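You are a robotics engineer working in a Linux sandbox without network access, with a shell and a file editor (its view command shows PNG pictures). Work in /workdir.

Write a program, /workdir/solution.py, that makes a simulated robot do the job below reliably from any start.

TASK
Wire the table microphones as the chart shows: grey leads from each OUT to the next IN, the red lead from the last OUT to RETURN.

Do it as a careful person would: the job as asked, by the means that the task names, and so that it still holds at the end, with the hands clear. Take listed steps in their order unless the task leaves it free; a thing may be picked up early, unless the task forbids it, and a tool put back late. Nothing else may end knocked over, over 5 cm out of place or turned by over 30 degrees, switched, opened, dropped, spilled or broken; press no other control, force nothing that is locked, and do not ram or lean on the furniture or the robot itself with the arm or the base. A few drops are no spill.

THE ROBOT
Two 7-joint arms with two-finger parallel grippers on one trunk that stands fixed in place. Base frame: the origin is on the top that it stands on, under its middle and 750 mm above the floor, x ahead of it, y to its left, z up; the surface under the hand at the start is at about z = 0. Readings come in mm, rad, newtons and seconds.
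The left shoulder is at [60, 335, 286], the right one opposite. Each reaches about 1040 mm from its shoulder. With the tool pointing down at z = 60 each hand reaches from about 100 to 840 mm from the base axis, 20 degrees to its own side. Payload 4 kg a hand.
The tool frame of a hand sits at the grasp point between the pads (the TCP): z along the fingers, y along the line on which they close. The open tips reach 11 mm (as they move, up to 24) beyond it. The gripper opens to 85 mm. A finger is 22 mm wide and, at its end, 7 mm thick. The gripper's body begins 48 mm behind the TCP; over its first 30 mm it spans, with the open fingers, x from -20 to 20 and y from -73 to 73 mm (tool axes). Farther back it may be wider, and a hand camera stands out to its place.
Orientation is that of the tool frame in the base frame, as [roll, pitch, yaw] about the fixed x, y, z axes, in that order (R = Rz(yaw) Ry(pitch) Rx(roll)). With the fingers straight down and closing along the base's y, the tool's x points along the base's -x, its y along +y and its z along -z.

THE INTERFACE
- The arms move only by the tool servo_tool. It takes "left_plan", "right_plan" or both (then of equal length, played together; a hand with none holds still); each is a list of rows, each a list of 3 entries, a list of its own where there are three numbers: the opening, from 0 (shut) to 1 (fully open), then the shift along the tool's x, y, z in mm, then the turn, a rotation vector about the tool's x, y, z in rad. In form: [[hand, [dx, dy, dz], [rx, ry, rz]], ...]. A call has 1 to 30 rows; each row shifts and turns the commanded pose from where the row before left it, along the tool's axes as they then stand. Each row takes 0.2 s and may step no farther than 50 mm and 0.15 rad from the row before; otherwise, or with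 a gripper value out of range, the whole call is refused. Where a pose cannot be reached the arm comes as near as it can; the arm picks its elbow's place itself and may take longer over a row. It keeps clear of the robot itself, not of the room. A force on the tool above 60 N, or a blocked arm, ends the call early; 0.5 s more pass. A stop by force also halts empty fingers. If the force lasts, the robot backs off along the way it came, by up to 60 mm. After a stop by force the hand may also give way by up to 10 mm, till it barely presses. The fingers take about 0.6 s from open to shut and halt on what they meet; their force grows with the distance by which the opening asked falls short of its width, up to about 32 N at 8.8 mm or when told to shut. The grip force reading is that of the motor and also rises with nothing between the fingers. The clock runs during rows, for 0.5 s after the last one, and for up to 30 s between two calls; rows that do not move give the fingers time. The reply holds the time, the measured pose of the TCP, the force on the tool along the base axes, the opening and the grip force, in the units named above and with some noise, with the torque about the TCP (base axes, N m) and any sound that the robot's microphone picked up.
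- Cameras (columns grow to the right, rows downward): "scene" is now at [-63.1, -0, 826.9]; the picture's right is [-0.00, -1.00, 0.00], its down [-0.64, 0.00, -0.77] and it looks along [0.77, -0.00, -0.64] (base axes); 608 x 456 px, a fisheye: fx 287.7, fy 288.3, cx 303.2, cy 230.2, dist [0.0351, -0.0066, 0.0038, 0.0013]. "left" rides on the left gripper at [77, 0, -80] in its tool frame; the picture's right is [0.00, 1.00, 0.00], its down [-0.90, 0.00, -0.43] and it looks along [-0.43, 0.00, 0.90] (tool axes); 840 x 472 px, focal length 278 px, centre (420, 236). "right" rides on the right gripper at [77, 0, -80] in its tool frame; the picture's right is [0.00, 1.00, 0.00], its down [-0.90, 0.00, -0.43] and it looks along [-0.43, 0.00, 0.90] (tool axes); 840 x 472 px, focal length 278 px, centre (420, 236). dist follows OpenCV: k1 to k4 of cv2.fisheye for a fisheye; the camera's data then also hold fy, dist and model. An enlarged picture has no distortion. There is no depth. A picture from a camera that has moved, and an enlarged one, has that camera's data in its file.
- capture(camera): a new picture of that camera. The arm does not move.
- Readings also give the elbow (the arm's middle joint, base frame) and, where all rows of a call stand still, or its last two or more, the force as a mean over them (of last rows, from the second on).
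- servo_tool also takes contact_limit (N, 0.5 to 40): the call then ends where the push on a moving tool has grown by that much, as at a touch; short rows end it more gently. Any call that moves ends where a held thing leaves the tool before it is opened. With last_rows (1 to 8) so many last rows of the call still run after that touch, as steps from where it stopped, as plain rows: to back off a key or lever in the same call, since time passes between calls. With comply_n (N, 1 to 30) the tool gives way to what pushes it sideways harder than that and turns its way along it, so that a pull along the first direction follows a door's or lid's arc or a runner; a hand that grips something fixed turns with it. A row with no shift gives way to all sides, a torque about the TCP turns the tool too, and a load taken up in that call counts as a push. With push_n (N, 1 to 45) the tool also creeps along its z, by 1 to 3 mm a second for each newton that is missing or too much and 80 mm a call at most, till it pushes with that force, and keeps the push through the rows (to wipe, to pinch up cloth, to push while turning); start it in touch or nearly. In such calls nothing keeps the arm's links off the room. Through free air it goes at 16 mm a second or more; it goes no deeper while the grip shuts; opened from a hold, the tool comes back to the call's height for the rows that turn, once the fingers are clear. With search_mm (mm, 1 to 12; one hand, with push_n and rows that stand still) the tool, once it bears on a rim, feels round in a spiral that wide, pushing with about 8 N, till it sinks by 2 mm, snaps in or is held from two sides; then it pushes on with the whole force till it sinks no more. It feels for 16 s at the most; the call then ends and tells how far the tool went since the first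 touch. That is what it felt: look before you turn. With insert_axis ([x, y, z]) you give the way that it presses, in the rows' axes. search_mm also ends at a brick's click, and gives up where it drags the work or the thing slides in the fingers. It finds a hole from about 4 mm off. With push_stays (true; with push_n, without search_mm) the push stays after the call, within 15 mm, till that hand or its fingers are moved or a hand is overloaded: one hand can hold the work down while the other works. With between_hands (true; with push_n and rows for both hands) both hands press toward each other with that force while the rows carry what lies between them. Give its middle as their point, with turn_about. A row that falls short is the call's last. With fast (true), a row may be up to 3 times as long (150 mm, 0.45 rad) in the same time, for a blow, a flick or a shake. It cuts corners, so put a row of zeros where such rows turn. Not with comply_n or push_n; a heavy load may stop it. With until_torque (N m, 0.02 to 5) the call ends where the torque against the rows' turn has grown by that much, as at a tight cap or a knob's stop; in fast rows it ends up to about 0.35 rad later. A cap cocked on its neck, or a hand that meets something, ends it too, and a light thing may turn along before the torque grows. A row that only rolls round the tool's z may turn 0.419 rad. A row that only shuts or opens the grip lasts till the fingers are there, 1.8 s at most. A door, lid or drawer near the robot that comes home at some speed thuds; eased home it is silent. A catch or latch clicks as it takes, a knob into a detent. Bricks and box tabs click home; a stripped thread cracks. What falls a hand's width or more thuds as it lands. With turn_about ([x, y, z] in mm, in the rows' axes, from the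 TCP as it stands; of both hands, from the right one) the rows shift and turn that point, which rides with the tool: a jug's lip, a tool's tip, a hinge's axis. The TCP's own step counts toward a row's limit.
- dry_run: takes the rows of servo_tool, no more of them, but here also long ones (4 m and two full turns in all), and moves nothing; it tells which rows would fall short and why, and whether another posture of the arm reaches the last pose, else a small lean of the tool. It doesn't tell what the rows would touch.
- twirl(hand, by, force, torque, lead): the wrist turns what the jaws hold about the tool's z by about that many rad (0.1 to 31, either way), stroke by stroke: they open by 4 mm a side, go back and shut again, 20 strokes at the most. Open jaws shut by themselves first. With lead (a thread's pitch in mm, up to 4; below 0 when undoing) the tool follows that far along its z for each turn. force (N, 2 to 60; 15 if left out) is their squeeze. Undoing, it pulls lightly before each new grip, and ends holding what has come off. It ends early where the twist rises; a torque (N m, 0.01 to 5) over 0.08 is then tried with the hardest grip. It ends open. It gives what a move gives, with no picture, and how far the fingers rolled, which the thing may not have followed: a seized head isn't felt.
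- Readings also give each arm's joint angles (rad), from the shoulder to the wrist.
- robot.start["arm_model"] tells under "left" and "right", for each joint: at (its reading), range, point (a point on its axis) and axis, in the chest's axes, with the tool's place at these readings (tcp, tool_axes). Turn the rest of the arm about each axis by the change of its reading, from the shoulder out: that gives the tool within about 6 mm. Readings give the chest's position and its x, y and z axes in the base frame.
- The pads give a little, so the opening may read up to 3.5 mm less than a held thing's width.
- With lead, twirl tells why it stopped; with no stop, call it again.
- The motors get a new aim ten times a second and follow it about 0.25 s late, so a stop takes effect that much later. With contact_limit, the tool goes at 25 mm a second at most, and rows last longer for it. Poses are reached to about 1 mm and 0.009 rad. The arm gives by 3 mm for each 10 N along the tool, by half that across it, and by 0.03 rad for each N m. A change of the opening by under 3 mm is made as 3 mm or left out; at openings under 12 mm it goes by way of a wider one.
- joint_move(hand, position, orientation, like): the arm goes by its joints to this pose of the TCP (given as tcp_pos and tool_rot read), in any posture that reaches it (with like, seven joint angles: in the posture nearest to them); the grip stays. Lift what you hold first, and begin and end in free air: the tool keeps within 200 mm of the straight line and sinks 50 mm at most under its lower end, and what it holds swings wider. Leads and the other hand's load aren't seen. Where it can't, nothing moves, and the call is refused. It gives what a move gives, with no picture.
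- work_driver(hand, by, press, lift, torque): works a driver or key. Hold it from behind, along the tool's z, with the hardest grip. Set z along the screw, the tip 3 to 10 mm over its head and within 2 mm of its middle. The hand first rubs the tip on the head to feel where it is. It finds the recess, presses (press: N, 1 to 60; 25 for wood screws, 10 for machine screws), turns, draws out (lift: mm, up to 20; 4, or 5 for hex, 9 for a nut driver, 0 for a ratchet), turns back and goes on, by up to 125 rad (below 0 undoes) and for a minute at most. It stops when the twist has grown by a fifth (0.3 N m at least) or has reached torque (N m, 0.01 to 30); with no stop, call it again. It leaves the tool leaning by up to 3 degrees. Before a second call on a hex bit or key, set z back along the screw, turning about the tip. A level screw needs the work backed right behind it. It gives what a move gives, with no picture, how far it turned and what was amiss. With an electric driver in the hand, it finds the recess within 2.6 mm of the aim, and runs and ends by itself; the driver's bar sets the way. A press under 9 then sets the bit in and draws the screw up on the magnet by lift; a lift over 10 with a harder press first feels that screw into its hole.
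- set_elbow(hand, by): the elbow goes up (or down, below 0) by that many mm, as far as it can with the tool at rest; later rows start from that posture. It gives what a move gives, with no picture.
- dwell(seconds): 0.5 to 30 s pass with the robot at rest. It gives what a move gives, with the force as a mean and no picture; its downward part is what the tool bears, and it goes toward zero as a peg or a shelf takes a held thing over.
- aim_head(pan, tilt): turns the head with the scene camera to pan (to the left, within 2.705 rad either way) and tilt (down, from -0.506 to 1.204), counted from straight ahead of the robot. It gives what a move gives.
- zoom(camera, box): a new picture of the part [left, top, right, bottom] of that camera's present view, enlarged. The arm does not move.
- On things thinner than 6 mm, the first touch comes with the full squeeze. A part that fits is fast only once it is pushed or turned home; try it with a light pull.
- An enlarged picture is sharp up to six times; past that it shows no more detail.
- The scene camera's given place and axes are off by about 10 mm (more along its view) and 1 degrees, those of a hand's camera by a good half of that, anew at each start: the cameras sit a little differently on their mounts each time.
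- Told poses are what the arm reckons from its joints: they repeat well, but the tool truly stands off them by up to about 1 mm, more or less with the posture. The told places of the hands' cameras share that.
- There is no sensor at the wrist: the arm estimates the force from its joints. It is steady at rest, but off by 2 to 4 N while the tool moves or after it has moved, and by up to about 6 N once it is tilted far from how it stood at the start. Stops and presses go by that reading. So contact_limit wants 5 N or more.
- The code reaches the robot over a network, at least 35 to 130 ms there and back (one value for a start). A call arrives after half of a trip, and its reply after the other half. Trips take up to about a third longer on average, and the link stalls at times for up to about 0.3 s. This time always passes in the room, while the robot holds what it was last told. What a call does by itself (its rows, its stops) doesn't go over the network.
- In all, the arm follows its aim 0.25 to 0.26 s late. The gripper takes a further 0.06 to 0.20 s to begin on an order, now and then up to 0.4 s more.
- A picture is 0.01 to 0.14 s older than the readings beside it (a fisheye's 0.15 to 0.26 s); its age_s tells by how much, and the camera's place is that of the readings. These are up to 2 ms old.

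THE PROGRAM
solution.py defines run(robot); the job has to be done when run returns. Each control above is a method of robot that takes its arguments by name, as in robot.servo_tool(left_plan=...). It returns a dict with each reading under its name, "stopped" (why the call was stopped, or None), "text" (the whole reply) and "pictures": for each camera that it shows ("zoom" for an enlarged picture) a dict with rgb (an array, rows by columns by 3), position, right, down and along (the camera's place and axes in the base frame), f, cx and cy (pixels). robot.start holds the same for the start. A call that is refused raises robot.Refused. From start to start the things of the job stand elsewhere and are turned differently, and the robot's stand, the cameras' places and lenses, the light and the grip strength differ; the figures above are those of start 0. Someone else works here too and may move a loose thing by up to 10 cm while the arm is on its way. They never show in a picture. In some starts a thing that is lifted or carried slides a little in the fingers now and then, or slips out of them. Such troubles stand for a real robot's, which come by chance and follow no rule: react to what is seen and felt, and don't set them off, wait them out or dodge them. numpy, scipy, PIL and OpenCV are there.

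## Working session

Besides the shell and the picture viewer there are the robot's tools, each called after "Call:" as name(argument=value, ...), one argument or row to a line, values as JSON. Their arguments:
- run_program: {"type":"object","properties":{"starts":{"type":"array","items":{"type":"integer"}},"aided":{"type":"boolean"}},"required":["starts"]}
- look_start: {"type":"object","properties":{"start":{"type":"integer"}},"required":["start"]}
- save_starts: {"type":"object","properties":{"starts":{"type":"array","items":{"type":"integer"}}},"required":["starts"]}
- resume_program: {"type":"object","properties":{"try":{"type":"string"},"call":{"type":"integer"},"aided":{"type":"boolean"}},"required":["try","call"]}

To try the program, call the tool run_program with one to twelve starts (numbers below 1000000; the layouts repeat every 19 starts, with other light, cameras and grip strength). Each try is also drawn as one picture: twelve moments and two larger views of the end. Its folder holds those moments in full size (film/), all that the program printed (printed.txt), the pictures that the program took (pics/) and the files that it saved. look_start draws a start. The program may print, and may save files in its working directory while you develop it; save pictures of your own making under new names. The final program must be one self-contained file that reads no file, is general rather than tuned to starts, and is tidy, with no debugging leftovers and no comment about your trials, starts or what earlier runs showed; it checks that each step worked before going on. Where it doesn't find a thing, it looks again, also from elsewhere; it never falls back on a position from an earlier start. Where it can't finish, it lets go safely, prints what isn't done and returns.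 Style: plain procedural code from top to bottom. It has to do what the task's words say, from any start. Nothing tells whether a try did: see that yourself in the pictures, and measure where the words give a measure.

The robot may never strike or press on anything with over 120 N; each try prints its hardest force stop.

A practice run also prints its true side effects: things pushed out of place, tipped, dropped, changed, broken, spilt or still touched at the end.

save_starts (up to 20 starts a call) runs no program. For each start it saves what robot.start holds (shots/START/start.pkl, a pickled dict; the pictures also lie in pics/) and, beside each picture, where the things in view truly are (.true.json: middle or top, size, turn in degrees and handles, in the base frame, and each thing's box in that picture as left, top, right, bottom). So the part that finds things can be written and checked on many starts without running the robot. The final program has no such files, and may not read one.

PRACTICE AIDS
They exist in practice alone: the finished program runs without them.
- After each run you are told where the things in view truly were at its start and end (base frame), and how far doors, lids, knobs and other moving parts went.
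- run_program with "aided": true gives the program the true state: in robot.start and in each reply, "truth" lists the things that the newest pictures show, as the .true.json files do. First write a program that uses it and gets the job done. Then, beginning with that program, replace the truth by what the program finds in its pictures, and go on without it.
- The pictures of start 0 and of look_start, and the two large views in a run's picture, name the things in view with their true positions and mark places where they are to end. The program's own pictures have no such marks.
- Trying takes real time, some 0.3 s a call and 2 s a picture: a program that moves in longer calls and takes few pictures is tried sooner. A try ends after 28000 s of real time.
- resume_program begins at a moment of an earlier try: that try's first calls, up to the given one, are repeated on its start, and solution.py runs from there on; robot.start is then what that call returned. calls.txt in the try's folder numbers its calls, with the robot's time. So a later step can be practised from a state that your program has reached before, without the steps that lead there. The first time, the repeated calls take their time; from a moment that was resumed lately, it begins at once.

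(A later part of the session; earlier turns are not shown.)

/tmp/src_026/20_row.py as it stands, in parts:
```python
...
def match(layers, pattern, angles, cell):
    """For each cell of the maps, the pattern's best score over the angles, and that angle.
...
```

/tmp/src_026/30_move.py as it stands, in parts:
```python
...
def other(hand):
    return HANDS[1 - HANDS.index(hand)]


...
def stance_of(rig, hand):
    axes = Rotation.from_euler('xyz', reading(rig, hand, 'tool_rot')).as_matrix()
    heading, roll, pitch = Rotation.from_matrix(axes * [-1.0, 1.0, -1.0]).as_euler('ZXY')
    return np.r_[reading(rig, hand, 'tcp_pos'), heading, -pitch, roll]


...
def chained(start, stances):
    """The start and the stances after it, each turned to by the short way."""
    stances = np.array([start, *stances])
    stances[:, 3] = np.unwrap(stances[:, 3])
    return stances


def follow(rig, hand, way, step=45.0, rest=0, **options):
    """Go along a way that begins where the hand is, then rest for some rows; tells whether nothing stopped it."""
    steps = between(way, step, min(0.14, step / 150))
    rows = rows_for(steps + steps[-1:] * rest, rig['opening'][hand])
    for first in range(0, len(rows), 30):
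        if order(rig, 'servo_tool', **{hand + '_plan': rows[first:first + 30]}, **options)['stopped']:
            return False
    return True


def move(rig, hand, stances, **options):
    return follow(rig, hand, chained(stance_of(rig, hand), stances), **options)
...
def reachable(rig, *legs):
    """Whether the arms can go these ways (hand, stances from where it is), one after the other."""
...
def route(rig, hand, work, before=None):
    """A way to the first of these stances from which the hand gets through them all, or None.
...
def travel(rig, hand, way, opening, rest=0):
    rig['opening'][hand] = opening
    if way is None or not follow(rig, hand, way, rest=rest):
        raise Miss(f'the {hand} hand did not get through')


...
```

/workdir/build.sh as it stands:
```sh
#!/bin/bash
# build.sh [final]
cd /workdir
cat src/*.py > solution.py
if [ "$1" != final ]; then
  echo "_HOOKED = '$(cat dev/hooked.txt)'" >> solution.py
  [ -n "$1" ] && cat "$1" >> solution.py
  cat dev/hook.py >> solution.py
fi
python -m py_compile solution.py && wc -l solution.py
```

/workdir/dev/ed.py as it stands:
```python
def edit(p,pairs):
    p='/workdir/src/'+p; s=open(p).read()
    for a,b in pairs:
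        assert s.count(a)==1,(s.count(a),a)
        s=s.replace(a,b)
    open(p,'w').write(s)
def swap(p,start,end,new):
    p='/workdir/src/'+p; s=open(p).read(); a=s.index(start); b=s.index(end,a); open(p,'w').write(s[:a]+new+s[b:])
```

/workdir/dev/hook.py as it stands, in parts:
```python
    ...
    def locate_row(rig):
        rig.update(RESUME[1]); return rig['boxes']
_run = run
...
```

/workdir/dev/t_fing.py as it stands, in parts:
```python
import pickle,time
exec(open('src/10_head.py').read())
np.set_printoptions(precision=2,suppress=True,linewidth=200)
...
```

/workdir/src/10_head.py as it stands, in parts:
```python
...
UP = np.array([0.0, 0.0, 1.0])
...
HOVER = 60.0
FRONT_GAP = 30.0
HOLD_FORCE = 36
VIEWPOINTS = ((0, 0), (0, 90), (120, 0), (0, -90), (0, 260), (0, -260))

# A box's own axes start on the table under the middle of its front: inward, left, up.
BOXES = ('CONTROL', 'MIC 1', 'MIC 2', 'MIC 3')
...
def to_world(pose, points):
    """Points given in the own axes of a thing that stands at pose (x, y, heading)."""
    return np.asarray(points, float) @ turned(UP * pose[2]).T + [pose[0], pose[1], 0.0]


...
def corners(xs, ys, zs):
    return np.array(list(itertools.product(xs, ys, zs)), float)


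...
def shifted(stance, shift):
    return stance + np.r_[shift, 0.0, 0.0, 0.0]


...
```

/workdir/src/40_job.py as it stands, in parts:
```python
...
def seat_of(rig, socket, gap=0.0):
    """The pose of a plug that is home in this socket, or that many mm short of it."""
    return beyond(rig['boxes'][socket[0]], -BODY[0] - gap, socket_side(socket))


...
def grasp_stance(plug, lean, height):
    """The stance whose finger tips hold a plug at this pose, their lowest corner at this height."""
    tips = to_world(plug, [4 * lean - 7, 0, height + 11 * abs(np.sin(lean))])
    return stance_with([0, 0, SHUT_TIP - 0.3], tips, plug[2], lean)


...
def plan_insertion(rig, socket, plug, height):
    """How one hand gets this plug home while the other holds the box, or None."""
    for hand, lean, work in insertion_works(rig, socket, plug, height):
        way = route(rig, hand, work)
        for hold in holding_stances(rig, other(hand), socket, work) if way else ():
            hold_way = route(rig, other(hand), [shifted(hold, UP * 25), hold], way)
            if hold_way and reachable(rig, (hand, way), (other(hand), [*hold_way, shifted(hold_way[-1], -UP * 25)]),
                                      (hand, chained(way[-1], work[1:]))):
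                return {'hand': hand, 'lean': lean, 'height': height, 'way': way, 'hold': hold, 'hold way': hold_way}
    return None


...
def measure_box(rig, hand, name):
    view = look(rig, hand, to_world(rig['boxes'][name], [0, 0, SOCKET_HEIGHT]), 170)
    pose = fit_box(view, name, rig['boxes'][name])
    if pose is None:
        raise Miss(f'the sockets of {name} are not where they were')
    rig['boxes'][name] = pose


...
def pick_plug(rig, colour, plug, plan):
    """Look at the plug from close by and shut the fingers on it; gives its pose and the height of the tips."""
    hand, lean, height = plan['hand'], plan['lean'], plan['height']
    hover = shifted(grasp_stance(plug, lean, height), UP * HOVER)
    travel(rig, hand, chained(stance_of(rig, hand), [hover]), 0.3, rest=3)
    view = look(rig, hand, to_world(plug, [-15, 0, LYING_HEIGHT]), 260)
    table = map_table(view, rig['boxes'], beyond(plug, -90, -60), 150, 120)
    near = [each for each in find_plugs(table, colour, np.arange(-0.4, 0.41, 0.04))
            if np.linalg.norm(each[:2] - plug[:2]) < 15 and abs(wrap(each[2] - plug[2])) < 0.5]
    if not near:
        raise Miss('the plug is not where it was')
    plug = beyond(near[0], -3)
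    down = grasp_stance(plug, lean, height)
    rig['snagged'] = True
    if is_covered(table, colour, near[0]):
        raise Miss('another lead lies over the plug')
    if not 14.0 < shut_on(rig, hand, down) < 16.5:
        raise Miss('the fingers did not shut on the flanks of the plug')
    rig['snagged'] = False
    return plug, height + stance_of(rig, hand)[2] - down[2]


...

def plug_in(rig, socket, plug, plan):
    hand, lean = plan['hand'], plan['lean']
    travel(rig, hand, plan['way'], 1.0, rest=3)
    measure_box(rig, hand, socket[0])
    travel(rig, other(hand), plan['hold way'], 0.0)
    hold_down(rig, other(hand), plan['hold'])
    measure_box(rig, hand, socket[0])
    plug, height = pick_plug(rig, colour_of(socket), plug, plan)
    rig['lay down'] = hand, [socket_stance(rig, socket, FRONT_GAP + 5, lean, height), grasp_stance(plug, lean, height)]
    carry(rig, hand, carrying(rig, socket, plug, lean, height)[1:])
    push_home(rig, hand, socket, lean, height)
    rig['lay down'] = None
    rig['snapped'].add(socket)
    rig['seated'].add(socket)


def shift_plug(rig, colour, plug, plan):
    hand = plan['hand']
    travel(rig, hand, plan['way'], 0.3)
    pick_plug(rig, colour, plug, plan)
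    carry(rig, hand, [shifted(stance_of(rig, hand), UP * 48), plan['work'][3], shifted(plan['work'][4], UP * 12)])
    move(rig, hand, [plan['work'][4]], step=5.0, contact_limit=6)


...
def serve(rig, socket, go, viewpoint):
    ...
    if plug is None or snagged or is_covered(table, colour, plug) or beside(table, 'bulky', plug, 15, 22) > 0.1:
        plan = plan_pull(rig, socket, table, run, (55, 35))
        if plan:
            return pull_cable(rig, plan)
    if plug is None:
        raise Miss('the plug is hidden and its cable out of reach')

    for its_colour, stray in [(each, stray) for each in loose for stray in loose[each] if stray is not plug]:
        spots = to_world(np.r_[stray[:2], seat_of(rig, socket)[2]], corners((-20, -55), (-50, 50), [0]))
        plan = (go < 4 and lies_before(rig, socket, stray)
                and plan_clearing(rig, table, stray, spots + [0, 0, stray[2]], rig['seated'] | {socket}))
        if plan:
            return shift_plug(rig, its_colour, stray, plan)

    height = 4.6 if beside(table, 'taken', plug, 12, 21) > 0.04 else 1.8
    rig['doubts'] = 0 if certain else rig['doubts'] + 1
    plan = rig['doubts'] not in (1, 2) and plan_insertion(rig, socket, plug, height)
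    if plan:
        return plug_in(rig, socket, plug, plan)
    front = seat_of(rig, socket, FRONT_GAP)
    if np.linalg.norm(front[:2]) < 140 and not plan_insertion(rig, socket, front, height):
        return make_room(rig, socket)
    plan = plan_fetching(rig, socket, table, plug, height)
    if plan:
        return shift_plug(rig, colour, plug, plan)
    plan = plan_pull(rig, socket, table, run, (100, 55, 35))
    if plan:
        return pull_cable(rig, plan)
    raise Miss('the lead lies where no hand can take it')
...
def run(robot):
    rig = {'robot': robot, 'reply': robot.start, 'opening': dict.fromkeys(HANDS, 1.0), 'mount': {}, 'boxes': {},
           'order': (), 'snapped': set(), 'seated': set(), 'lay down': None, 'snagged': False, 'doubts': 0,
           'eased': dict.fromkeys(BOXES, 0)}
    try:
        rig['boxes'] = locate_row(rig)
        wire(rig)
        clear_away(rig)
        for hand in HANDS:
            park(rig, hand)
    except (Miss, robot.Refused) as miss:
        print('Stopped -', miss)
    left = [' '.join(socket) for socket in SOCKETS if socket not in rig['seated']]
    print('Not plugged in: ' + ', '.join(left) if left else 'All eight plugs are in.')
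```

```bash
cd /workdir && sed -n 76,80p runs/031_start40/log.txt | cut -c1-330; grep -n "other arm" runs/031_start40/log.txt | cut -c1-260 | head -20; echo; sed -n 705,722p runs/031_start40/log.txt | cut -c1-200; grep -c "other arm" runs/0[23]*/log.txt | grep -v ":0"
```

```text
  > hold_down right [488.8 -282.2 90.31 5.51 0 -0.25]
    #29 R 10 contact_limit=6 [489.4 -281.3 106.4] F [0 2 -2] w [0] el [324 -317 614] q [0.07 1.94]   right hand out of reach, approached as far as the arm can: row 4 (row 4: the arm would meet the other arm; short by 3.0 mm and 0.0 rad)
  < hold_down MISS the holding hand did not meet the top of the box
< serve MISS the holding hand did not meet the top of the box
> clear_away
77:    #29 R 10 contact_limit=6 [489.4 -281.3 106.4] F [0 2 -2] w [0] el [324 -317 614] q [0.07 1.94]   right hand out of reach, approached as far as the arm can: row 4 (row 4: the arm would meet the other arm; short by 3.0 mm and 0.0 rad)
126:    #43 R 10 contact_limit=6 [488.8 -281.2 108.4] F [-0 2 -1] w [0] el [322 -317 615] q [0.07 1.94]   right hand out of reach, approached as far as the arm can: row 4 (row 4: the arm would meet the other arm; short by 3.0 mm and 0.0 rad)
137:    #46 dry 1 left hand would fall short: row 1 (row 1: the arm would meet the other arm; short by 23.0 mm and 0.017 rad; no clear posture reaches the last pose from here; it does with the tool turned by [-0.262, -
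138:    #47 dry 2 left hand would fall short: row 2 (row 2: the arm would meet the other arm; short by 20.0 mm and 0.035 rad; no clear posture reaches the last pose from here; it does with the tool turned by [-0.262, -
139:    #48 dry 2 left hand would fall short: row 2 (row 2: the arm would meet the other arm; short by 19.0 mm and 0.035 rad; no clear posture reaches the last pose from here; it does with the tool turned by [-0.262, -
177:    #62 R 10 contact_limit=6 [489 -282.1 97.1] F [0 1 -1] w [0] el [303 -197 602] q [0.52 2.39]   right hand out of reach, approached as far as the arm can: row 7 (row 7: the arm would meet the other arm; short by 4.0 mm and 0.0 rad)
194:    #68 dry 1 left hand would fall short: row 1 (row 1: the arm would meet the other arm; short by 46.0 mm and 0.105 rad; no clear posture reaches the last pose from here; it does with the tool turned by [-0.262, -
195:    #69 dry 2 left hand would fall short: row 2 (row 2: the arm would meet the other arm; short by 45.0 mm and 0.052 rad; no clear posture reaches the last pose from here; it does with the tool turned by [-0.262, -
196:    #70 dry 2 left hand would fall short: row 1, 2 (row 1: the arm would meet the other arm; short by 14.0 mm and 0.035 rad; no clear posture reaches the last pose from here; it does with the tool turned by [-0.262
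234:    #82 R 10 contact_limit=6 [489.7 -284.1 115.8] F [-0 0 -1] w [0] el [299 -219 614] q [0.46 2.31]   right hand out of reach, approached as far as the arm can: row 1 (row 1: the arm would meet the other arm; short by 3.0 mm and 0.0 rad)
241:    #83 dry 1 left hand would fall short: row 1 (row 1: the arm would meet the other arm; short by 630.0 mm and 1.169 rad; another posture of the arm reaches the last pose)
242:    #84 dry 2 left hand would fall short: row 1, 2 (row 1: the arm would meet the other arm; short by 49.0 mm and 0.017 rad; another posture of the arm reaches the last pose)
243:    #85 dry 2 left hand would fall short: row 1, 2 (row 1: the arm would meet the other arm; short by 228.0 mm and 0.105 rad; another posture of the arm reaches the last pose)
291:    #101 R 10 contact_limit=6 [490.3 -283.2 104.8] F [1 1 -1] w [0] el [305 -220 610] q [0.44 2.3]   right hand out of reach, approached as far as the arm can: row 5 (row 5: the arm would meet the other arm; short by 3.0 mm and 0.0 rad)
302:    #104 dry 1 left hand would fall short: row 1 (row 1: the arm would meet the other arm; short by 32.0 mm and 0.017 rad; no clear posture reaches the last pose from here; it does with the tool turned by [-0.262, 0
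303:    #105 dry 2 left hand would fall short: row 2 (row 2: the arm would meet the other arm; short by 29.0 mm and 0.017 rad; no clear posture reaches the last pose from here; it does with the tool turned by [-0.262, 0
304:    #106 dry 2 left hand would fall short: row 1, 2 (row 1: the arm would meet the other arm; short by 88.0 mm and 0.035 rad; no clear posture reaches the last pose from here; it does with the tool turned by [-0.262
310:    #109 dry 1 left hand would fall short: row 1 (row 1: the arm would meet the other arm; short by 17.0 mm and 0.035 rad; no clear posture reaches the last pose from here; it does with the tool turned by [-0.262, 0
311:    #110 dry 2 left hand would fall short: row 2 (row 2: the arm would meet the other arm; short by 15.0 mm and 0.017 rad; no clear posture reaches the last pose from here; it does with the tool turned by [-0.262, 0
312:    #111 dry 2 left hand would fall short: row 2 (row 2: the arm would meet the other arm; short by 28.0 mm and 0.017 rad; no clear posture reaches the last pose from here; it does with the tool turned by [-0.262, 0

  < choose_plug ([244.2 -246.1 -0.18],[215.6 -240.1 3.21 212.6 -239.8 3.06 ..],True)
  > is_covered grey [244.2 -246.1 -0.18]
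  < is_covered False
  > plan_insertion (MIC 3,IN) [244.2 -246.1 -0.18] 1.8
    > route left [343.4 -324.4 80.01 0.02 0.25 0 ..]
      #240 dry 8 every row is in reach
    < route ([430 261 438.7 1.3 -0 -0],[343.4 -124.4 190 0.14 0.25 0],[343.4 -324.4 80.01 0.02 0.25 0])
    > route right ([488.4 -281.8 115.3 5.52 0 -0.25],[488.4 -281.8 90.31 5.52 0 -0.25]) ([430 261 438.7 1.3 -0 -0],[343.4 -124.4 190 0.14 0.25 0],[343.4 -324.4 80.01 0.02 0.25 0])
      #241 dry 4 every row is in reach
    < route ([431.1 -259.6 439.4 -0.88 -0 -0],[488.4 -281.8 115.3 -0.77 0 -0.25])
    #242 dry 10 every row is in reach
  < plan_insertion {}
  #243 L 20 [339.2 -323.3 79] F [2 1 -0] w [85.2] el [226 -21 448] q [1.14 1.63]  
  > measure_box left MIC 3
    look 26 measure_box call 244
    > fit_box MIC 3 [405 -323.3 0.02]
    < fit_box [406.7 -323.5 0.02]
  #245 R 8 [489.2 -281.6 114.6] F [-1 -1 -1] w [0] el [381 -477 515] q [-0.4 1.39]  
runs/022_start11/log.txt:12
runs/022_start15/log.txt:45
runs/022_start2/log.txt:989
runs/023_start17/log.txt:12
runs/023_start2/log.txt:72
runs/029_start21/log.txt:1
runs/029_start36/log.txt:13
runs/030_start54/log.txt:2
runs/031_start40/log.txt:49
```

```bash
cd /workdir && grep -n "out of reach" runs/02[6-9]*/log.txt runs/03*/log.txt | grep -v start40 | cut -c1-330 | head -30
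```

```text
runs/029_start36/log.txt:90:    #33 L 6 [333.2 -303.4 81.2] F [-1 1 1] w [25.2] el [231 -8 470] q [1.12 1.54]   left hand out of reach, approached as far as the arm can: row 1 (row 1: the arm would meet the other arm; short by 27.0 mm and 0.035 rad)
runs/031_start44/log.txt:505:    #189 L 2 [59.1 62.8 25.7] F [0 1 -1] w [26] el [77 115 647] q [1.52 -2.33]   left hand out of reach, approached as far as the arm can: row 1 (row 1: joint 4 at its end (1 is at the shoulder); short by 3.0 mm and 0.017 rad)
```

```bash
cd /workdir && sed -n 62,135p runs/029_start36/log.txt | cut -c1-200
```

```text
  < is_covered False
  > plan_insertion (MIC 3,IN) [291.8 -231.2 0.19] 1.8
    > route right [339.4 -305.2 78 0.05 0 0 ..]
      #23 dry 8 every row is in reach
    < route ([430.3 -259.4 439.4 -1.75 0 -0],[339.4 -305.2 78 0.05 0 0])
    > route left [334.7 -305.4 80.01 0.05 0.25 0 ..]
      #24 dry 7 every row is in reach
    < route ([432.4 258.7 440.4 1.32 -0 -0],[334.7 -305.4 80.01 0.05 0.25 0])
    > route right ([493.5 -258.1 115.3 5.54 0 -0.25],[493.5 -258.1 90.31 5.54 0 -0.25]) ([432.4 258.7 440.4 1.32 -0 -0],[334.7 -305.4 80.01 0.05 0.25 0])
    > route right ([443.6 -240.7 115.3 3.19 0 0.25],[443.6 -240.7 90.31 3.19 0 0.25]) ([432.4 258.7 440.4 1.32 -0 -0],[334.7 -305.4 80.01 0.05 0.25 0])
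      #25 dry 3 every row is in reach
    < route ([430.3 -259.4 439.4 -1.75 0 -0],[443.6 -240.7 115.3 -3.1 0 0.25])
    #26 dry 9 every row is in reach
  < plan_insertion {}
  #27 L 19 [335.7 -306.4 80.3] F [-1 0 1] w [85.3] el [232 -9 466] q [1.12 1.56]  
  > measure_box left MIC 3
    look 2 measure_box call 28
    > fit_box MIC 3 [396.3 -302.6 0.05]
    < fit_box [392.1 -301.2 0.05]
  #29 R 12 [444.3 -240.6 116] F [1 1 0] w [0] el [275 -301 647] q [0.16 -0.8]  
  > hold_down right [443.6 -240.7 90.31 3.19 0 0.25]
    #30 R 10 contact_limit=6 [444.4 -240.9 89.3] F [0 2 2] w [0] el [293 -294 634] q [0.18 -0.83] stopped in row 10 (right hand): LIMIT 
    #31 R 5 push_n=36 push_stays=True [444.4 -241 88.9] F [-8 6 36] w [0] el [292 -294 635] q [0.18 -0.83]  
  > measure_box left MIC 3
    look 3 measure_box call 32
    > fit_box MIC 3 [392.1 -301.2 0.05]
    < fit_box [392.2 -301.3 0.05]
  > pick_plug grey [291.8 -231.2 0.19]
    #33 L 6 [333.2 -303.4 81.2] F [-1 1 1] w [25.2] el [231 -8 470] q [1.12 1.54]   left hand out of reach, approached as far as the arm can: row 1 (row 1: the arm would meet the other arm; short by 2
    look 4 pick_plug call 34
    > find_plugs grey [-0.4 -0.36 -0.32 -0.28 -0.24 -0.2 ..]
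    < find_plugs ([287.1 -228 0.27])
    > is_covered grey [287.1 -228 0.27]
    < is_covered False
    #35 L 5 [273.8 -231.7 43.3] F [1 2 2] w [25.2] el [214 12 515] q [1.14 1.14]  
    #36 L 5 contact_limit=8 [272.4 -232 27.1] F [-0 2 2] w [25.2] el [214 5 505] q [1.14 1.13]  
    #37 L 2 [272.4 -232.2 27.6] F [-0 2 2] w [14.7] el [213 5 505] q [1.15 1.12]  
  < pick_plug ([284.2 -228.8 0.27],2.59)
  #38 L 13 [336.2 -270.8 50.8] F [0 0 2] w [14.7] el [245 9 486] q [1.06 1.48]  
  > push_home left (MIC 3,IN) 0.25 2.59
    #39 L 5 [348.7 -270.3 50.3] F [-2 -0 2] w [14.7] el [250 10 483] q [1.05 1.5]  
    #40 L 2 [349 -270.9 51.3] F [-1 1 1] w [14.7] el [248 8 480] q [1.06 1.5]  
    #41 L 27 contact_limit=20 [366.8 -269.7 51.5] F [-4 1 1] w [14.7] el [260 12 475] q [1.03 1.56] stopped in row 23 (left hand): LIMIT snap
  < push_home True
> clear_away
  #42 L 2 [367 -269.7 51.5] F [-0 1 1] w [26.9] el [258 11 475] q [1.03 1.54]  
  #43 L 4 [356.7 -270 106.5] F [-1 3 0] w [26.9] el [249 23 504] q [1.04 1.58]  
  #44 R 3 [443.8 -244.1 104.9] F [0 -0 -1] w [0] el [282 -298 642] q [0.17 -0.8]  
STATE at call 44
> serve (MIC 2,OUT) 1 0
  > route right ([430 -260 440 2.54 0 0])
    #45 dry 1 every row is in reach
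  < route ([443.8 -244.1 104.9 -3.09 0 0.25],[430 -260 440 -3.75 0 0])
  #46 R 8 [429.7 -261.4 440.1] F [2 1 -2] w [0] el [127 -339 701] q [-0.04 -0.83]  
  > route left ([239.1 -225.5 332.4 0 0.15 0])
    #47 dry 1 every row is in reach
  < route ([357 -270 105.8 0.05 0.24 0],[239.1 -225.5 332.4 0 0.15 0])
  #48 L 8 [238.3 -225.5 333.1] F [1 1 2] w [85.3] el [187 88 605] q [1.11 1.62]  
  look 5 survey call 49
  > route left ([430 260 440 1.32 0 0])
    #50 dry 1 every row is in reach
  < route ([238.3 -225.5 333.1 0.01 0.15 -0],[430 260 440 1.32 0 0])
  #51 L 12 [429.7 258.3 442.5] F [-1 1 1] w [85.3] el [128 333 701] q [0.03 1.6]  
  > fit_box MIC 1 [403 23.89 -0.02]
  < fit_box [405.6 23.93 -0.02]
  > fit_box MIC 2 [407.8 -148 0.01]
  < fit_box [410.2 -148.1 0.01]
  > is_seated grey [377.4 -269 0.05]
  < is_seated True
  > find_plugs grey [-3.14 -2.97 -2.79 -2.62 -2.44 -2.27 ..]
  < find_plugs ([279.7 -146.4 0.88],[302.2 15.67 0.53],[340.5 -68.21 0.35],[332 101.8 0])
  > find_plugs red [-3.14 -2.97 -2.79 -2.62 -2.44 -2.27 ..]
  < find_plugs ([294.5 -388.4 0])
  > choose_plug (MIC 2,OUT) ([279.7 -146.4 0.88],[302.2 15.67 0.53],[340.5 -68.21 0.35],[332 101.8 0])
```

```bash
cd /workdir && cat > /tmp/arr.py <<'E'
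import re,glob,numpy as np
out=[]
for f in sorted(glob.glob('runs/0[23]*/log.txt')):
    if int(f[5:8])<26: continue
    L=open(f).read().split('\n')
    for i,l in enumerate(L[:-2]):
        if l.strip().startswith('< route (') and re.match(r'\s*#\d+ [LR] ',L[i+1]):
            j=i+1
            while re.match(r'\s*#\d+ [LR] 30 ',L[j]) and re.match(r'\s*#\d+ [LR] ',L[j+1]): j+=1
            g=np.array(re.findall(r'\[([^\]]*)\]',l)[-1].split()[:3],float)
            p=np.array(re.findall(r'\[([^\]]*)\]',L[j])[0].split()[:3],float)
            out.append((np.linalg.norm(g-p),f,j+1))
out.sort(reverse=True); print(len(out)); print(out[:12])
E
python /tmp/arr.py
```

```text
1042
[(np.float64(4.348562981031777), 'runs/031_start40/log.txt', 192), (np.float64(4.231595443801331), 'runs/031_start44/log.txt', 528), (np.float64(3.841874542459701), 'runs/031_start43/log.txt', 378), (np.float64(3.840572873934288), 'runs/031_start39/log.txt', 446), (np.float64(3.6783148315499368), 'runs/026_start20/log.txt', 605), (np.float64(3.6441734316577246), 'runs/030_start73/log.txt', 139), (np.float64(3.5860842154082238), 'runs/030_start92/log.txt', 536), (np.float64(3.5242020373412175), 'runs/029_start36/log.txt', 264), (np.float64(3.521363372331805), 'runs/031_start38/log.txt', 229), (np.float64(3.4899856733230314), 'runs/029_start30/log.txt', 186), (np.float64(3.367491648096538), 'runs/031_start40/log.txt', 308), (np.float64(3.310589071449367), 'runs/029_start21/log.txt', 46)]
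```

```bash
cd /workdir && cat > /tmp/e.py <<'E'
exec(open('dev/ed.py').read())
edit('30_move.py',[
('''    """Go along a way that begins where the hand is, then rest for some rows; tells whether nothing stopped it."""''',
 '''    """Go along a way that begins where the hand is, then rest for some rows; tells whether it got to the end."""'''),
('''            return False
    return True


def move''','''            return False
    return np.linalg.norm((stance_of(rig, hand) - way[-1])[:3]) < 12


def move'''),
])
edit('40_job.py',[
('''            hold_way = route(rig, other(hand), [shifted(hold, UP * 25), hold], way)
            if hold_way and reachable(rig, (hand, way), (other(hand), [*hold_way, shifted(hold_way[-1], -UP * 25)]),
                                      (hand, chained(way[-1], work[1:]))):
                return {'hand': hand, 'lean': lean, 'height': height, 'way': way, 'hold': hold, 'hold way': hold_way}
''','''            manner = socket, hand, lean, round(hold[3] - rig['boxes'][socket[0]][2], 1)
            hold_way = manner not in rig['barred'] and route(rig, other(hand), [shifted(hold, UP * 25), hold], way)
            if hold_way and reachable(rig, (hand, way), (other(hand), [*hold_way, shifted(hold_way[-1], -UP * 25)]),
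                                      (hand, chained(way[-1], work[1:]))):
                return {'hand': hand, 'lean': lean, 'height': height, 'way': way, 'hover': work[1],
                        'hold': hold, 'hold way': hold_way, 'manner': manner}
'''),
('''    hover = shifted(grasp_stance(plug, lean, height), UP * HOVER)
    travel(rig, hand, chained(stance_of(rig, hand), [hover]), 0.3, rest=3)
''',''),
('''    """Look at the plug from close by and shut the fingers on it; gives its pose and the height of the tips."""''',
 '''    """Look at the plug under the hand and shut the fingers on it; gives its pose and the height of the tips."""'''),
('''def plug_in(rig, socket, plug, plan):
    hand, lean = plan['hand'], plan['lean']
''','''def plug_in(rig, socket, plug, plan):
    """Hold the box down, take the plug and push it home. A manner in which the arms get stuck stays barred."""
    hand, lean = plan['hand'], plan['lean']
    rig['barred'].add(plan['manner'])
'''),
('''    measure_box(rig, hand, socket[0])
    plug, height = pick_plug''','''    measure_box(rig, hand, socket[0])
    travel(rig, hand, chained(stance_of(rig, hand), [plan['hover']]), 0.3, rest=3)
    rig['barred'].remove(plan['manner'])
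    plug, height = pick_plug'''),
('''    travel(rig, hand, plan['way'], 0.3)
    pick_plug''','''    travel(rig, hand, plan['way'], 0.3, rest=3)
    pick_plug'''),
('''        return plug_in(rig, socket, plug, plan)
''','''        return plug_in(rig, socket, plug, plan)
    rig['barred'].clear()
'''),
("""           'eased': dict.fromkeys(BOXES, 0)}""","""           'barred': set(), 'eased': dict.fromkeys(BOXES, 0)}"""),
])
E
python /tmp/e.py; ./build.sh; grep -n "serve\|shift_plug\|pull_cable\|plan_clearing\|plan_shift\|is_covered True\|MISS\|plan_fetching" runs/031_start48/log.txt | cut -c1-170
```

```text
1431 solution.py
26:> serve (CONTROL,OUT) 1 0
91:> serve (MIC 1,IN) 1 0
161:> serve (MIC 1,OUT) 1 0
232:> serve (MIC 2,IN) 1 0
307:> serve (MIC 2,OUT) 1 0
385:> serve (MIC 3,IN) 1 0
413:  > plan_clearing [159.9 -11.75 4.7] [108.7 4.89 4.7 208.4 11.53 4.7 ..] {('CONTROL', 'OUT'), ('MIC 2', 'OUT'), ('MIC 2', 'IN'), ('MIC 3', 'IN'), ('MIC 1', 'OUT'), ('
414:    > plan_shift [159.9 -11.75 4.7] [108.7 4.89 4.7] 1.8 48 (0)
429:    < plan_shift None
430:    > plan_shift [159.9 -11.75 4.7] [208.4 11.53 4.7] 1.8 48 (0)
434:    < plan_shift {}
435:  < plan_clearing {}
436:  > shift_plug red [159.9 -11.75 4.7]
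455:> serve (MIC 3,IN) 2 0
478:  < is_covered True
480:    > plan_shift [229.3 116.6 -2.41] [270 153.5 -2.41] 0.3 5 (0,3.14)
484:    < plan_shift {}
486:  > pull_cable
498:> serve (MIC 3,IN) 3 0
565:> serve (MIC 3,OUT) 1 0
659:> serve (MIC 3,OUT) 2 0
726:> serve (CONTROL,RETURN) 1 0
```

```bash
cd /workdir && cat dev/v_sur.py; grep -n "look .* survey" runs/031_start48/log.txt | tr '\n' ' '
```

```text
exec(open('/workdir/dev/common.py').read())
V=views('/workdir/runs/'+sys.argv[1]); ims=[]
print([(i,v['tag'][:4],v['call']) for i,v in enumerate(V)])
for i in sys.argv[2:]:
    im=rgb(V[int(i)]).copy(); cv2.putText(im,i,(5,25),0,0.9,(255,255,0),2); ims.append(im)
if ims: tile('/tmp/v.png',ims,2 if len(ims)>1 else 1,800)
14:  look 0 survey call 11 31:  look 1 survey call 14 100:  look 5 survey call 42 170:  look 9 survey call 71 241:  look 13 survey call 99 321:  look 17 survey call 130 394:  look 21 survey call 160 460:  look 23 survey call 186 503:  look 24 survey call 199 579:  look 28 survey call 226 664:  look 30 survey call 272 740:  look 34 survey call 299 810:look 38 survey call 330 827:look 39 survey call 333 
```

```bash
cd /workdir && python dev/v_sur.py 031_start48 21 23 24 28 30 34 >/dev/null; sed -n 565,725p runs/031_start48/log.txt | grep -v "dry\|route\|fit_box\|is_seated" | cut -c1-170
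```

```text
> serve (MIC 3,OUT) 1 0
  #221 L 12 [429.6 260.7 439.7] F [-0 -1 1] w [26.7] el [122 294 700] q [0.62 -2.03]  
  #223 R 12 [429.7 -259.8 440.5] F [-0 -1 1] w [0] el [127 -329 701] q [0.1 1.21]  
  #225 L 9 [208.4 106.3 331.6] F [0 -1 0] w [85.3] el [24 399 699] q [1.02 -2.44]  
  look 28 survey call 226
  > find_plugs grey [-3.14 -2.97 -2.79 -2.62 -2.44 -2.27 ..]
  < find_plugs ()
  > find_plugs red [-3.14 -2.97 -2.79 -2.62 -2.44 -2.27 ..]
  < find_plugs ([210.1 19.06 4.87])
  > choose_plug (MIC 3,OUT) ([210.1 19.06 4.87])
  < choose_plug ([210.1 19.06 4.87],[207.4 43.62 8.16 206.5 46.47 8.16 ..],True)
  > is_covered red [210.1 19.06 4.87]
  < is_covered False
  > plan_insertion (MIC 3,OUT) [210.1 19.06 4.87] 1.8
  < plan_insertion None
  > plan_insertion (MIC 3,OUT) [94.68 -14.45 4.78] 1.8
  < plan_insertion None
  > make_room (MIC 3,OUT)
    #264 L 6 [178.6 -26.4 110.2] F [1 -0 0] w [0] el [119 193 679] q [1.2 -2.69]  
    #265 L 6 contact_limit=8 [179 -27 66.9] F [1 -0 1] w [0] el [141 154 659] q [1.17 -2.65]  
    #266 L 14 contact_limit=25 [190.5 -59.2 65.8] F [0 8 1] w [0] el [144 135 649] q [1.19 -2.66]  
    #267 L 4 [189.3 -55.7 111.2] F [1 -1 -2] w [0] el [121 176 673] q [1.23 -2.67]  
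    #268 L 5 [147.3 -12.2 80] F [-0 -1 -1] w [84.8] el [132 176 671] q [1.17 -2.52]  
    > measure_box left MIC 3
      look 29 measure_box call 269
> clear_away
STATE at call 269
> serve (MIC 3,OUT) 2 0
  #271 L 9 [207.3 97.5 332.7] F [-2 -2 -1] w [84.8] el [21 392 700] q [0.94 -2.46]  
  look 30 survey call 272
  > find_plugs grey [-3.14 -2.97 -2.79 -2.62 -2.44 -2.27 ..]
  < find_plugs ()
  > find_plugs red [-3.14 -2.97 -2.79 -2.62 -2.44 -2.27 ..]
  < find_plugs ([210 15.37 -1.39])
  > choose_plug (MIC 3,OUT) ([210 15.37 -1.39])
  < choose_plug ([210 15.37 -1.39],[205.8 43.99 1.55 205.7 46.99 1.6 ..],True)
  > is_covered red [210 15.37 -1.39]
  < is_covered False
  > plan_insertion (MIC 3,OUT) [210 15.37 -1.39] 1.8
  < plan_insertion {}
  #276 L 10 [153.4 -8.4 79.9] F [0 -0 -1] w [84.8] el [147 185 671] q [1.06 -2.32]  
  > measure_box left MIC 3
    look 31 measure_box call 277
  #278 R 12 [173.8 -152.4 115.6] F [-2 -1 1] w [0] el [166 -267 688] q [0.58 -0.41]  
  > hold_down right [173 -151.6 91.02 10.07 0.2 0]
    #279 R 10 contact_limit=6 [173.3 -151.7 91.9] F [2 -2 4] w [0] el [189 -247 678] q [0.61 -0.44] stopped in row 9 (right hand): LIMIT 
    #280 R 5 push_n=36 push_stays=True [173 -151.8 91.7] F [2 -3 36] w [0] el [187 -248 679] q [0.61 -0.45]  
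  > measure_box left MIC 3
    look 32 measure_box call 281
  > pick_plug red [210 15.37 -1.39]
    #282 L 6 [208 26.7 87.1] F [-3 -2 -2] w [25.1] el [149 209 679] q [0.97 -2.39]  
    look 33 pick_plug call 283
    > find_plugs red [-0.4 -0.36 -0.32 -0.28 -0.24 -0.2 ..]
    < find_plugs ([209.8 16.36 -1.43])
    > is_covered red [209.8 16.36 -1.43]
    < is_covered False
    #284 L 2 [207.8 31.6 44] F [-1 -1 -1] w [25.1] el [205 177 650] q [0.84 -2.31]  
    #285 L 5 contact_limit=8 [208 30.4 27.2] F [-0 -0 1] w [25.1] el [226 163 635] q [0.81 -2.31]  
    #286 L 2 [207.9 30.5 27.4] F [0 -1 1] w [14.9] el [226 163 635] q [0.81 -2.31]  
  < pick_plug ([209.4 19.33 -1.43],2.39)
  #287 L 15 [120 -11.3 50.9] F [2 -2 0] w [14.9] el [148 146 654] q [1.15 -2.29]  
  > push_home left (MIC 3,OUT) 0.25 2.39
    #288 L 5 [118.1 -24.9 51] F [2 -2 -1] w [14.9] el [141 140 652] q [1.2 -2.3]  
    #289 L 27 contact_limit=20 [114.5 -46.8 50.8] F [1 2 -1] w [14.9] el [125 128 649] q [1.29 -2.31] stopped in row 22 (left hand): LIMIT snap
> clear_away
  #290 L 2 [114.5 -46.7 50.8] F [-1 -0 0] w [26.7] el [128 129 649] q [1.27 -2.31]  
  #291 L 4 [115.7 -36.7 105.6] F [0 -1 0] w [26.7] el [90 187 680] q [1.4 -2.38]  
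  #292 R 3 [171.3 -153.7 113.2] F [0 1 -2] w [0] el [168 -267 688] q [0.58 -0.41]  
STATE at call 292
```

View /tmp/v.png

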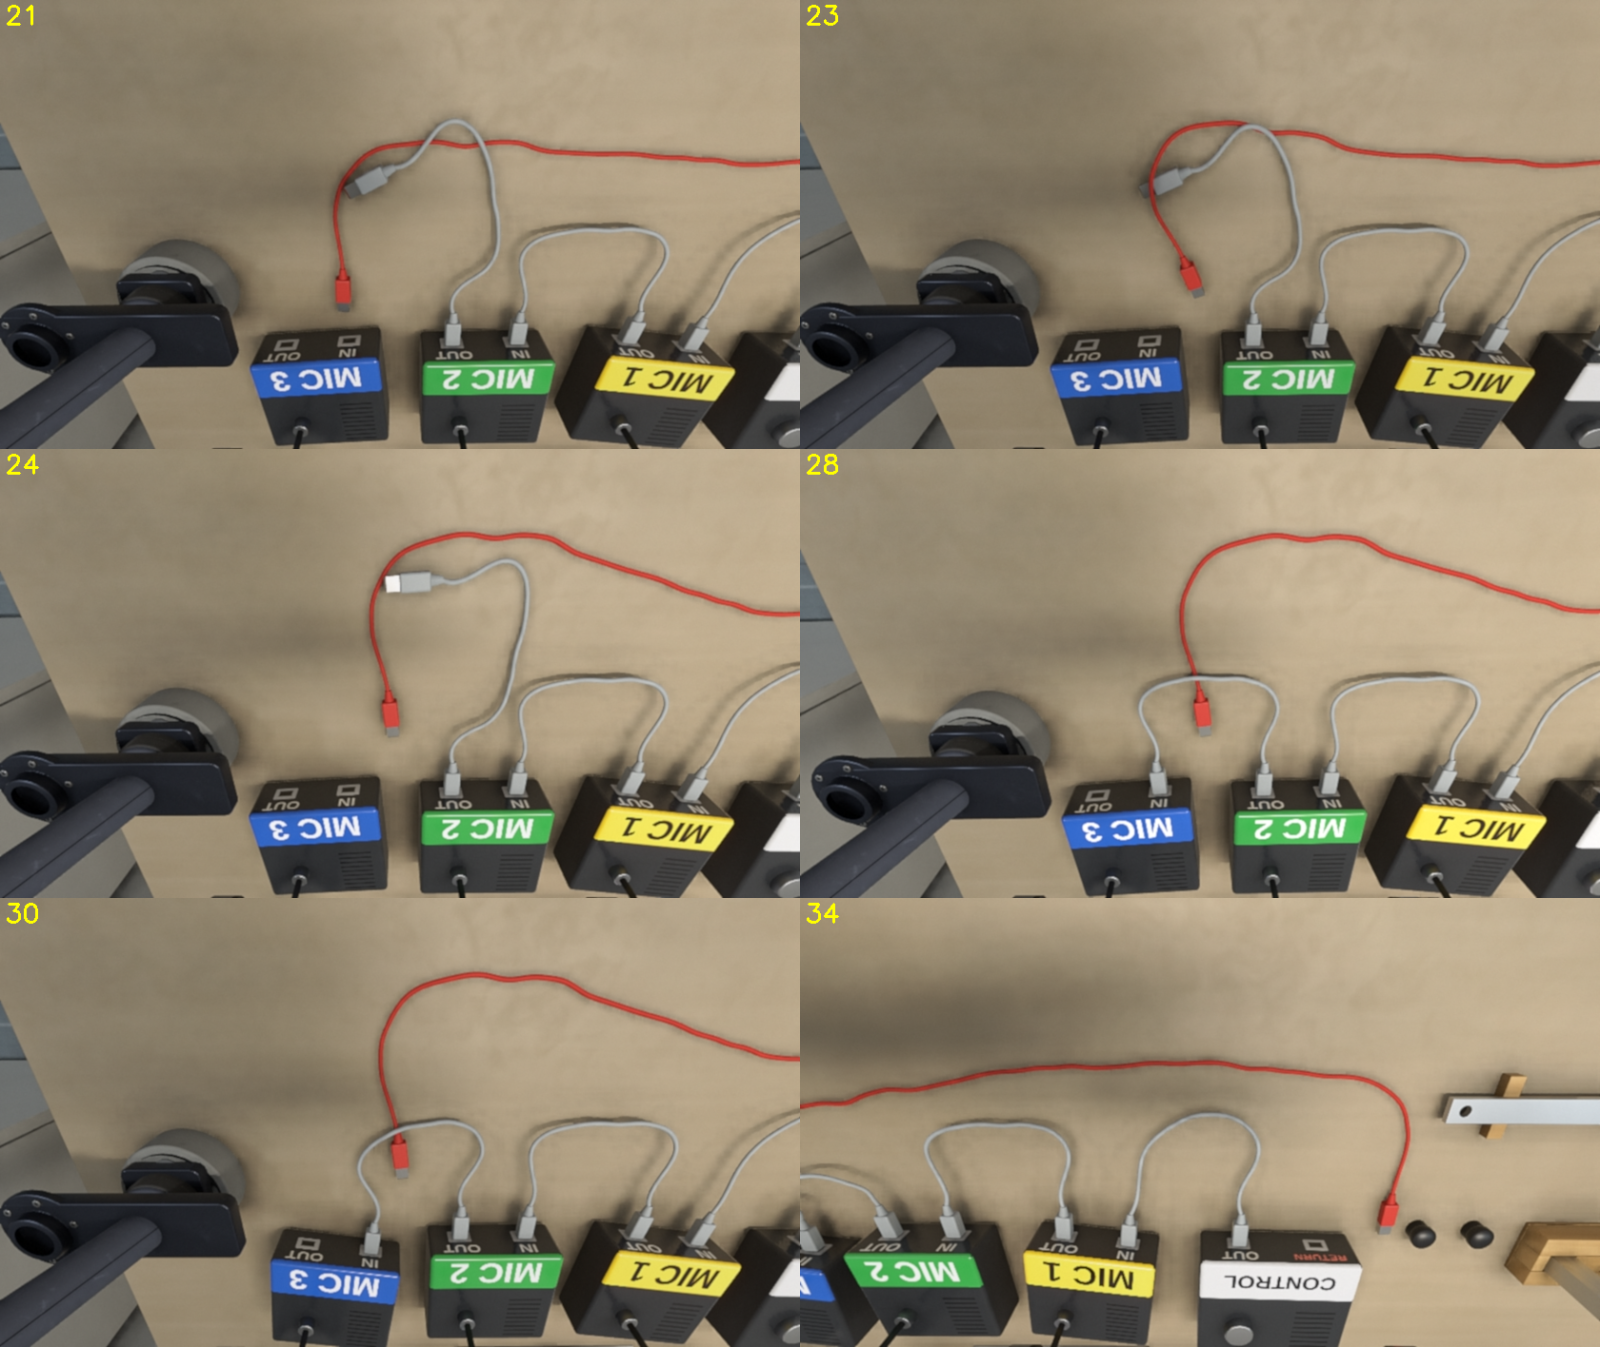

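```bash
cd /workdir && cat > /tmp/e.py <<'E'
exec(open('dev/ed.py').read())
edit('40_job.py',[
('''        spots = to_world(np.r_[stray[:2], seat_of(rig, socket)[2]], corners((-20, -55), (-50, 50), [0]))
''','''        spots = to_world(np.r_[stray[:2], seat_of(rig, socket)[2]], corners(SET_BACK[its_colour], (-50, 50), [0]))
'''),
])
edit('10_head.py',[
('''HOLD_FORCE = 36
''','''HOLD_FORCE = 36
SET_BACK = {'grey': (-20, -55), 'red': (-110, -140, -55)}
'''),
])
E
python /tmp/e.py
sed -i "s/rig.update(RESUME\[1\])/rig.update(RESUME[1])/" dev/hook.py
grep -n "STATE" runs/031_start48/log.txt | sed -n 6p; python dev/mkresume.py runs/031_start48 $(grep "STATE" runs/031_start48/log.txt | sed -n 6p | awk '{print $4}') && ./build.sh dev/resume.py
```

```text
384:STATE at call 155
1434 solution.py
```

Call:
resume_program(
  try="031_start48",
  call=155,
)

```text
start 48: the program ran to its end; ended at 482 s after 170 calls; force stops 0; side effects: none; picture: runs/032_start48/film.png
truly, at the start (base frame, mm): short grey lead middle [529.0, 96.0, 5.0]; grey plug middle [593.0, 34.0, 7.0], turned -157.0 degrees; grey plug middle [510.0, -1.0, 7.0], turned -157.0 degrees; short grey lead middle [440.0, 173.0, 3.0]; grey plug middle [474.0, 91.0, 7.0], turned 172.0 degrees; grey plug middle [385.0, 102.0, 7.0], turned 172.0 degrees; short grey lead middle [278.0, 162.0, 4.0]; grey plug middle [295.0, 74.0, 7.0], turned 161.0 degrees; grey plug middle [210.0, 104.0, 7.0], turned 162.0 degrees; long red lead middle [479.0, 99.0, 2.0]; red plug middle [787.0, -39.0, 7.0], turned 177.0 degrees; red plug middle [158.0, -5.0, 7.0], turned 177.0 degrees; yellow table microphone middle [470.0, -141.0, 126.0], turned 172.0 degrees; wiring chart middle [405.0,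 -334.0, 133.0], turned -179.0 degrees; green table microphone middle [303.0, -138.0, 126.0], turned 180.0 degrees; control unit middle [668.0, -127.0, 39.0], turned 179.0 degrees
truly, at the end (base frame, mm): short grey lead middle [586.0, 30.0, 22.0]; grey plug middle [630.0, -50.0, 30.0], turned 179.0 degrees; grey plug middle [516.0, -52.0, 30.0], turned 172.0 degrees; short grey lead middle [397.0, 33.0, 22.0]; grey plug middle [450.0, -43.0, 30.0], turned 173.0 degrees; grey plug middle [336.0, -43.0, 30.0], turned 180.0 degrees; short grey lead middle [226.0, 23.0, 19.0]; grey plug middle [270.0, -44.0, 30.0], turned -180.0 degrees; grey plug middle [180.0, -63.0, 30.0], turned 172.0 degrees; long red lead middle [437.0, 81.0, 7.0]; red plug middle [115.0, -53.0, 30.0], turned 171.0 degrees; wiring chart middle [405.0, -334.0, 133.0], turned -179.0 degrees; yellow table microphone middle [471.0, -141.0, 126.0], turned 172.0 degrees; green table microphone middle [303.0, -138.0, 126.0], turned -180.0 degrees
All eight plugs are in.
real 263 cpu 33
```

```bash
cd /workdir && grep -n "serve\|shift_plug\|pull_cable\|plan_clearing\|plan_shift\|is_covered True\|MISS\|plan_fetching\|look .* survey" runs/032_start48/log.txt | cut -c1-130; python dev/v_sur.py 032_start48 $(grep "look .* survey" runs/032_start48/log.txt | awk '{print $2}' | head -6) >/dev/null
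```

```text
3:> serve (MIC 3,IN) 1 0
12:  look 0 survey call 163
31:  > plan_clearing [158.9 -11.74 4.7] [101.7 94.73 4.7 201.5 101.3 4.7 ..] {('MIC 2', 'OUT'), ('CONTROL', 'OUT'), ('MIC 1', 'OUT
32:    > plan_shift [158.9 -11.74 4.7] [101.7 94.73 4.7] 1.8 48 (0)
36:    < plan_shift {}
37:  < plan_clearing {}
38:  > shift_plug red [158.9 -11.74 4.7]
56:> serve (MIC 3,IN) 2 0
61:  look 2 survey call 176
123:> serve (MIC 3,OUT) 1 0
137:  look 6 survey call 203
203:> serve (MIC 3,OUT) 2 0
208:  look 8 survey call 237
245:  > plan_fetching (MIC 3,OUT) [100.6 85.13 -1.91] 1.8
246:    > plan_shift [100.6 85.13 -1.91] [145 -2.35 4.56] 1.8 48 (0)
250:    < plan_shift {}
261:  < plan_fetching {}
262:  > shift_plug red [100.6 85.13 -1.91]
280:> serve (MIC 3,OUT) 3 0
285:  look 10 survey call 257
351:> serve (CONTROL,RETURN) 1 0
360:  look 14 survey call 286
433:look 18 survey call 320
450:look 19 survey call 323
```

View /tmp/v.png

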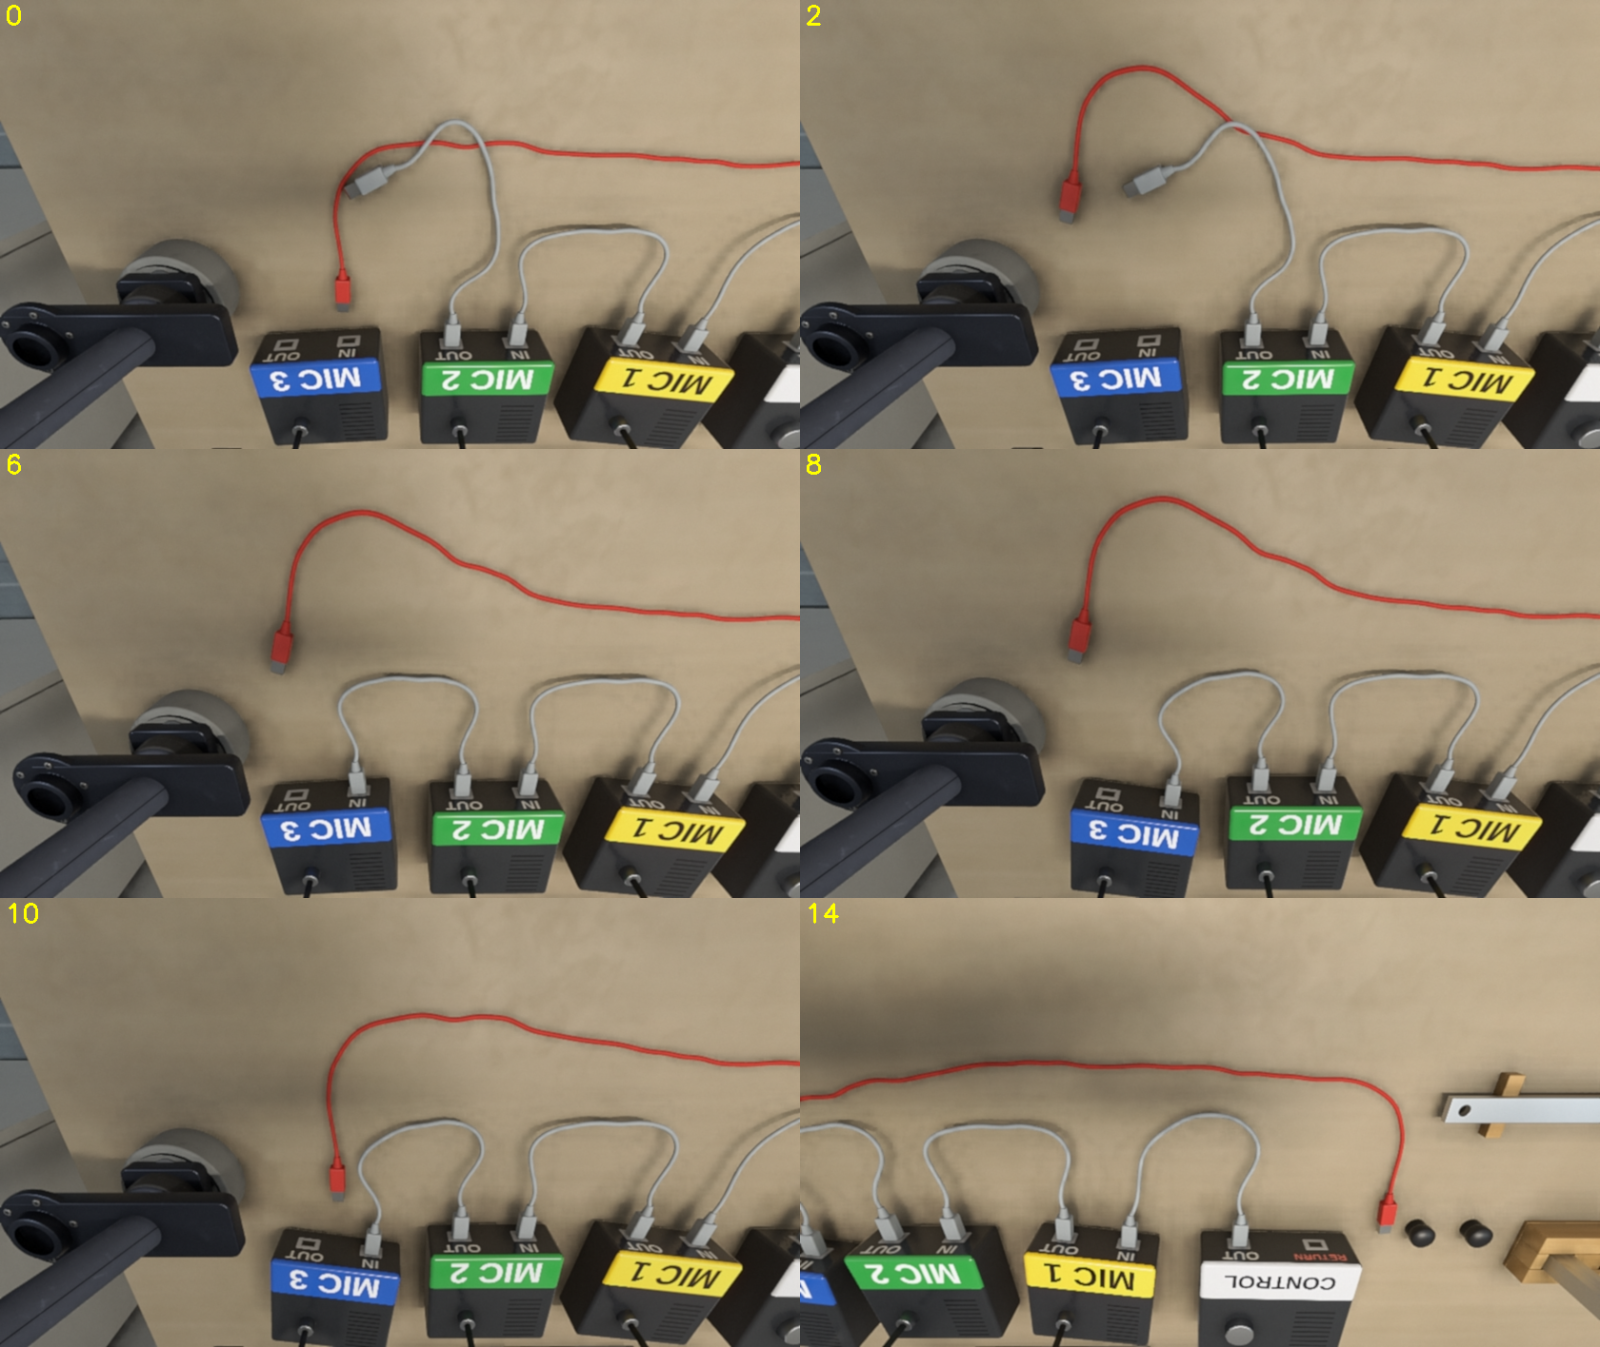

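```bash
cd /workdir && ./build.sh
```

```text
1432 solution.py
```

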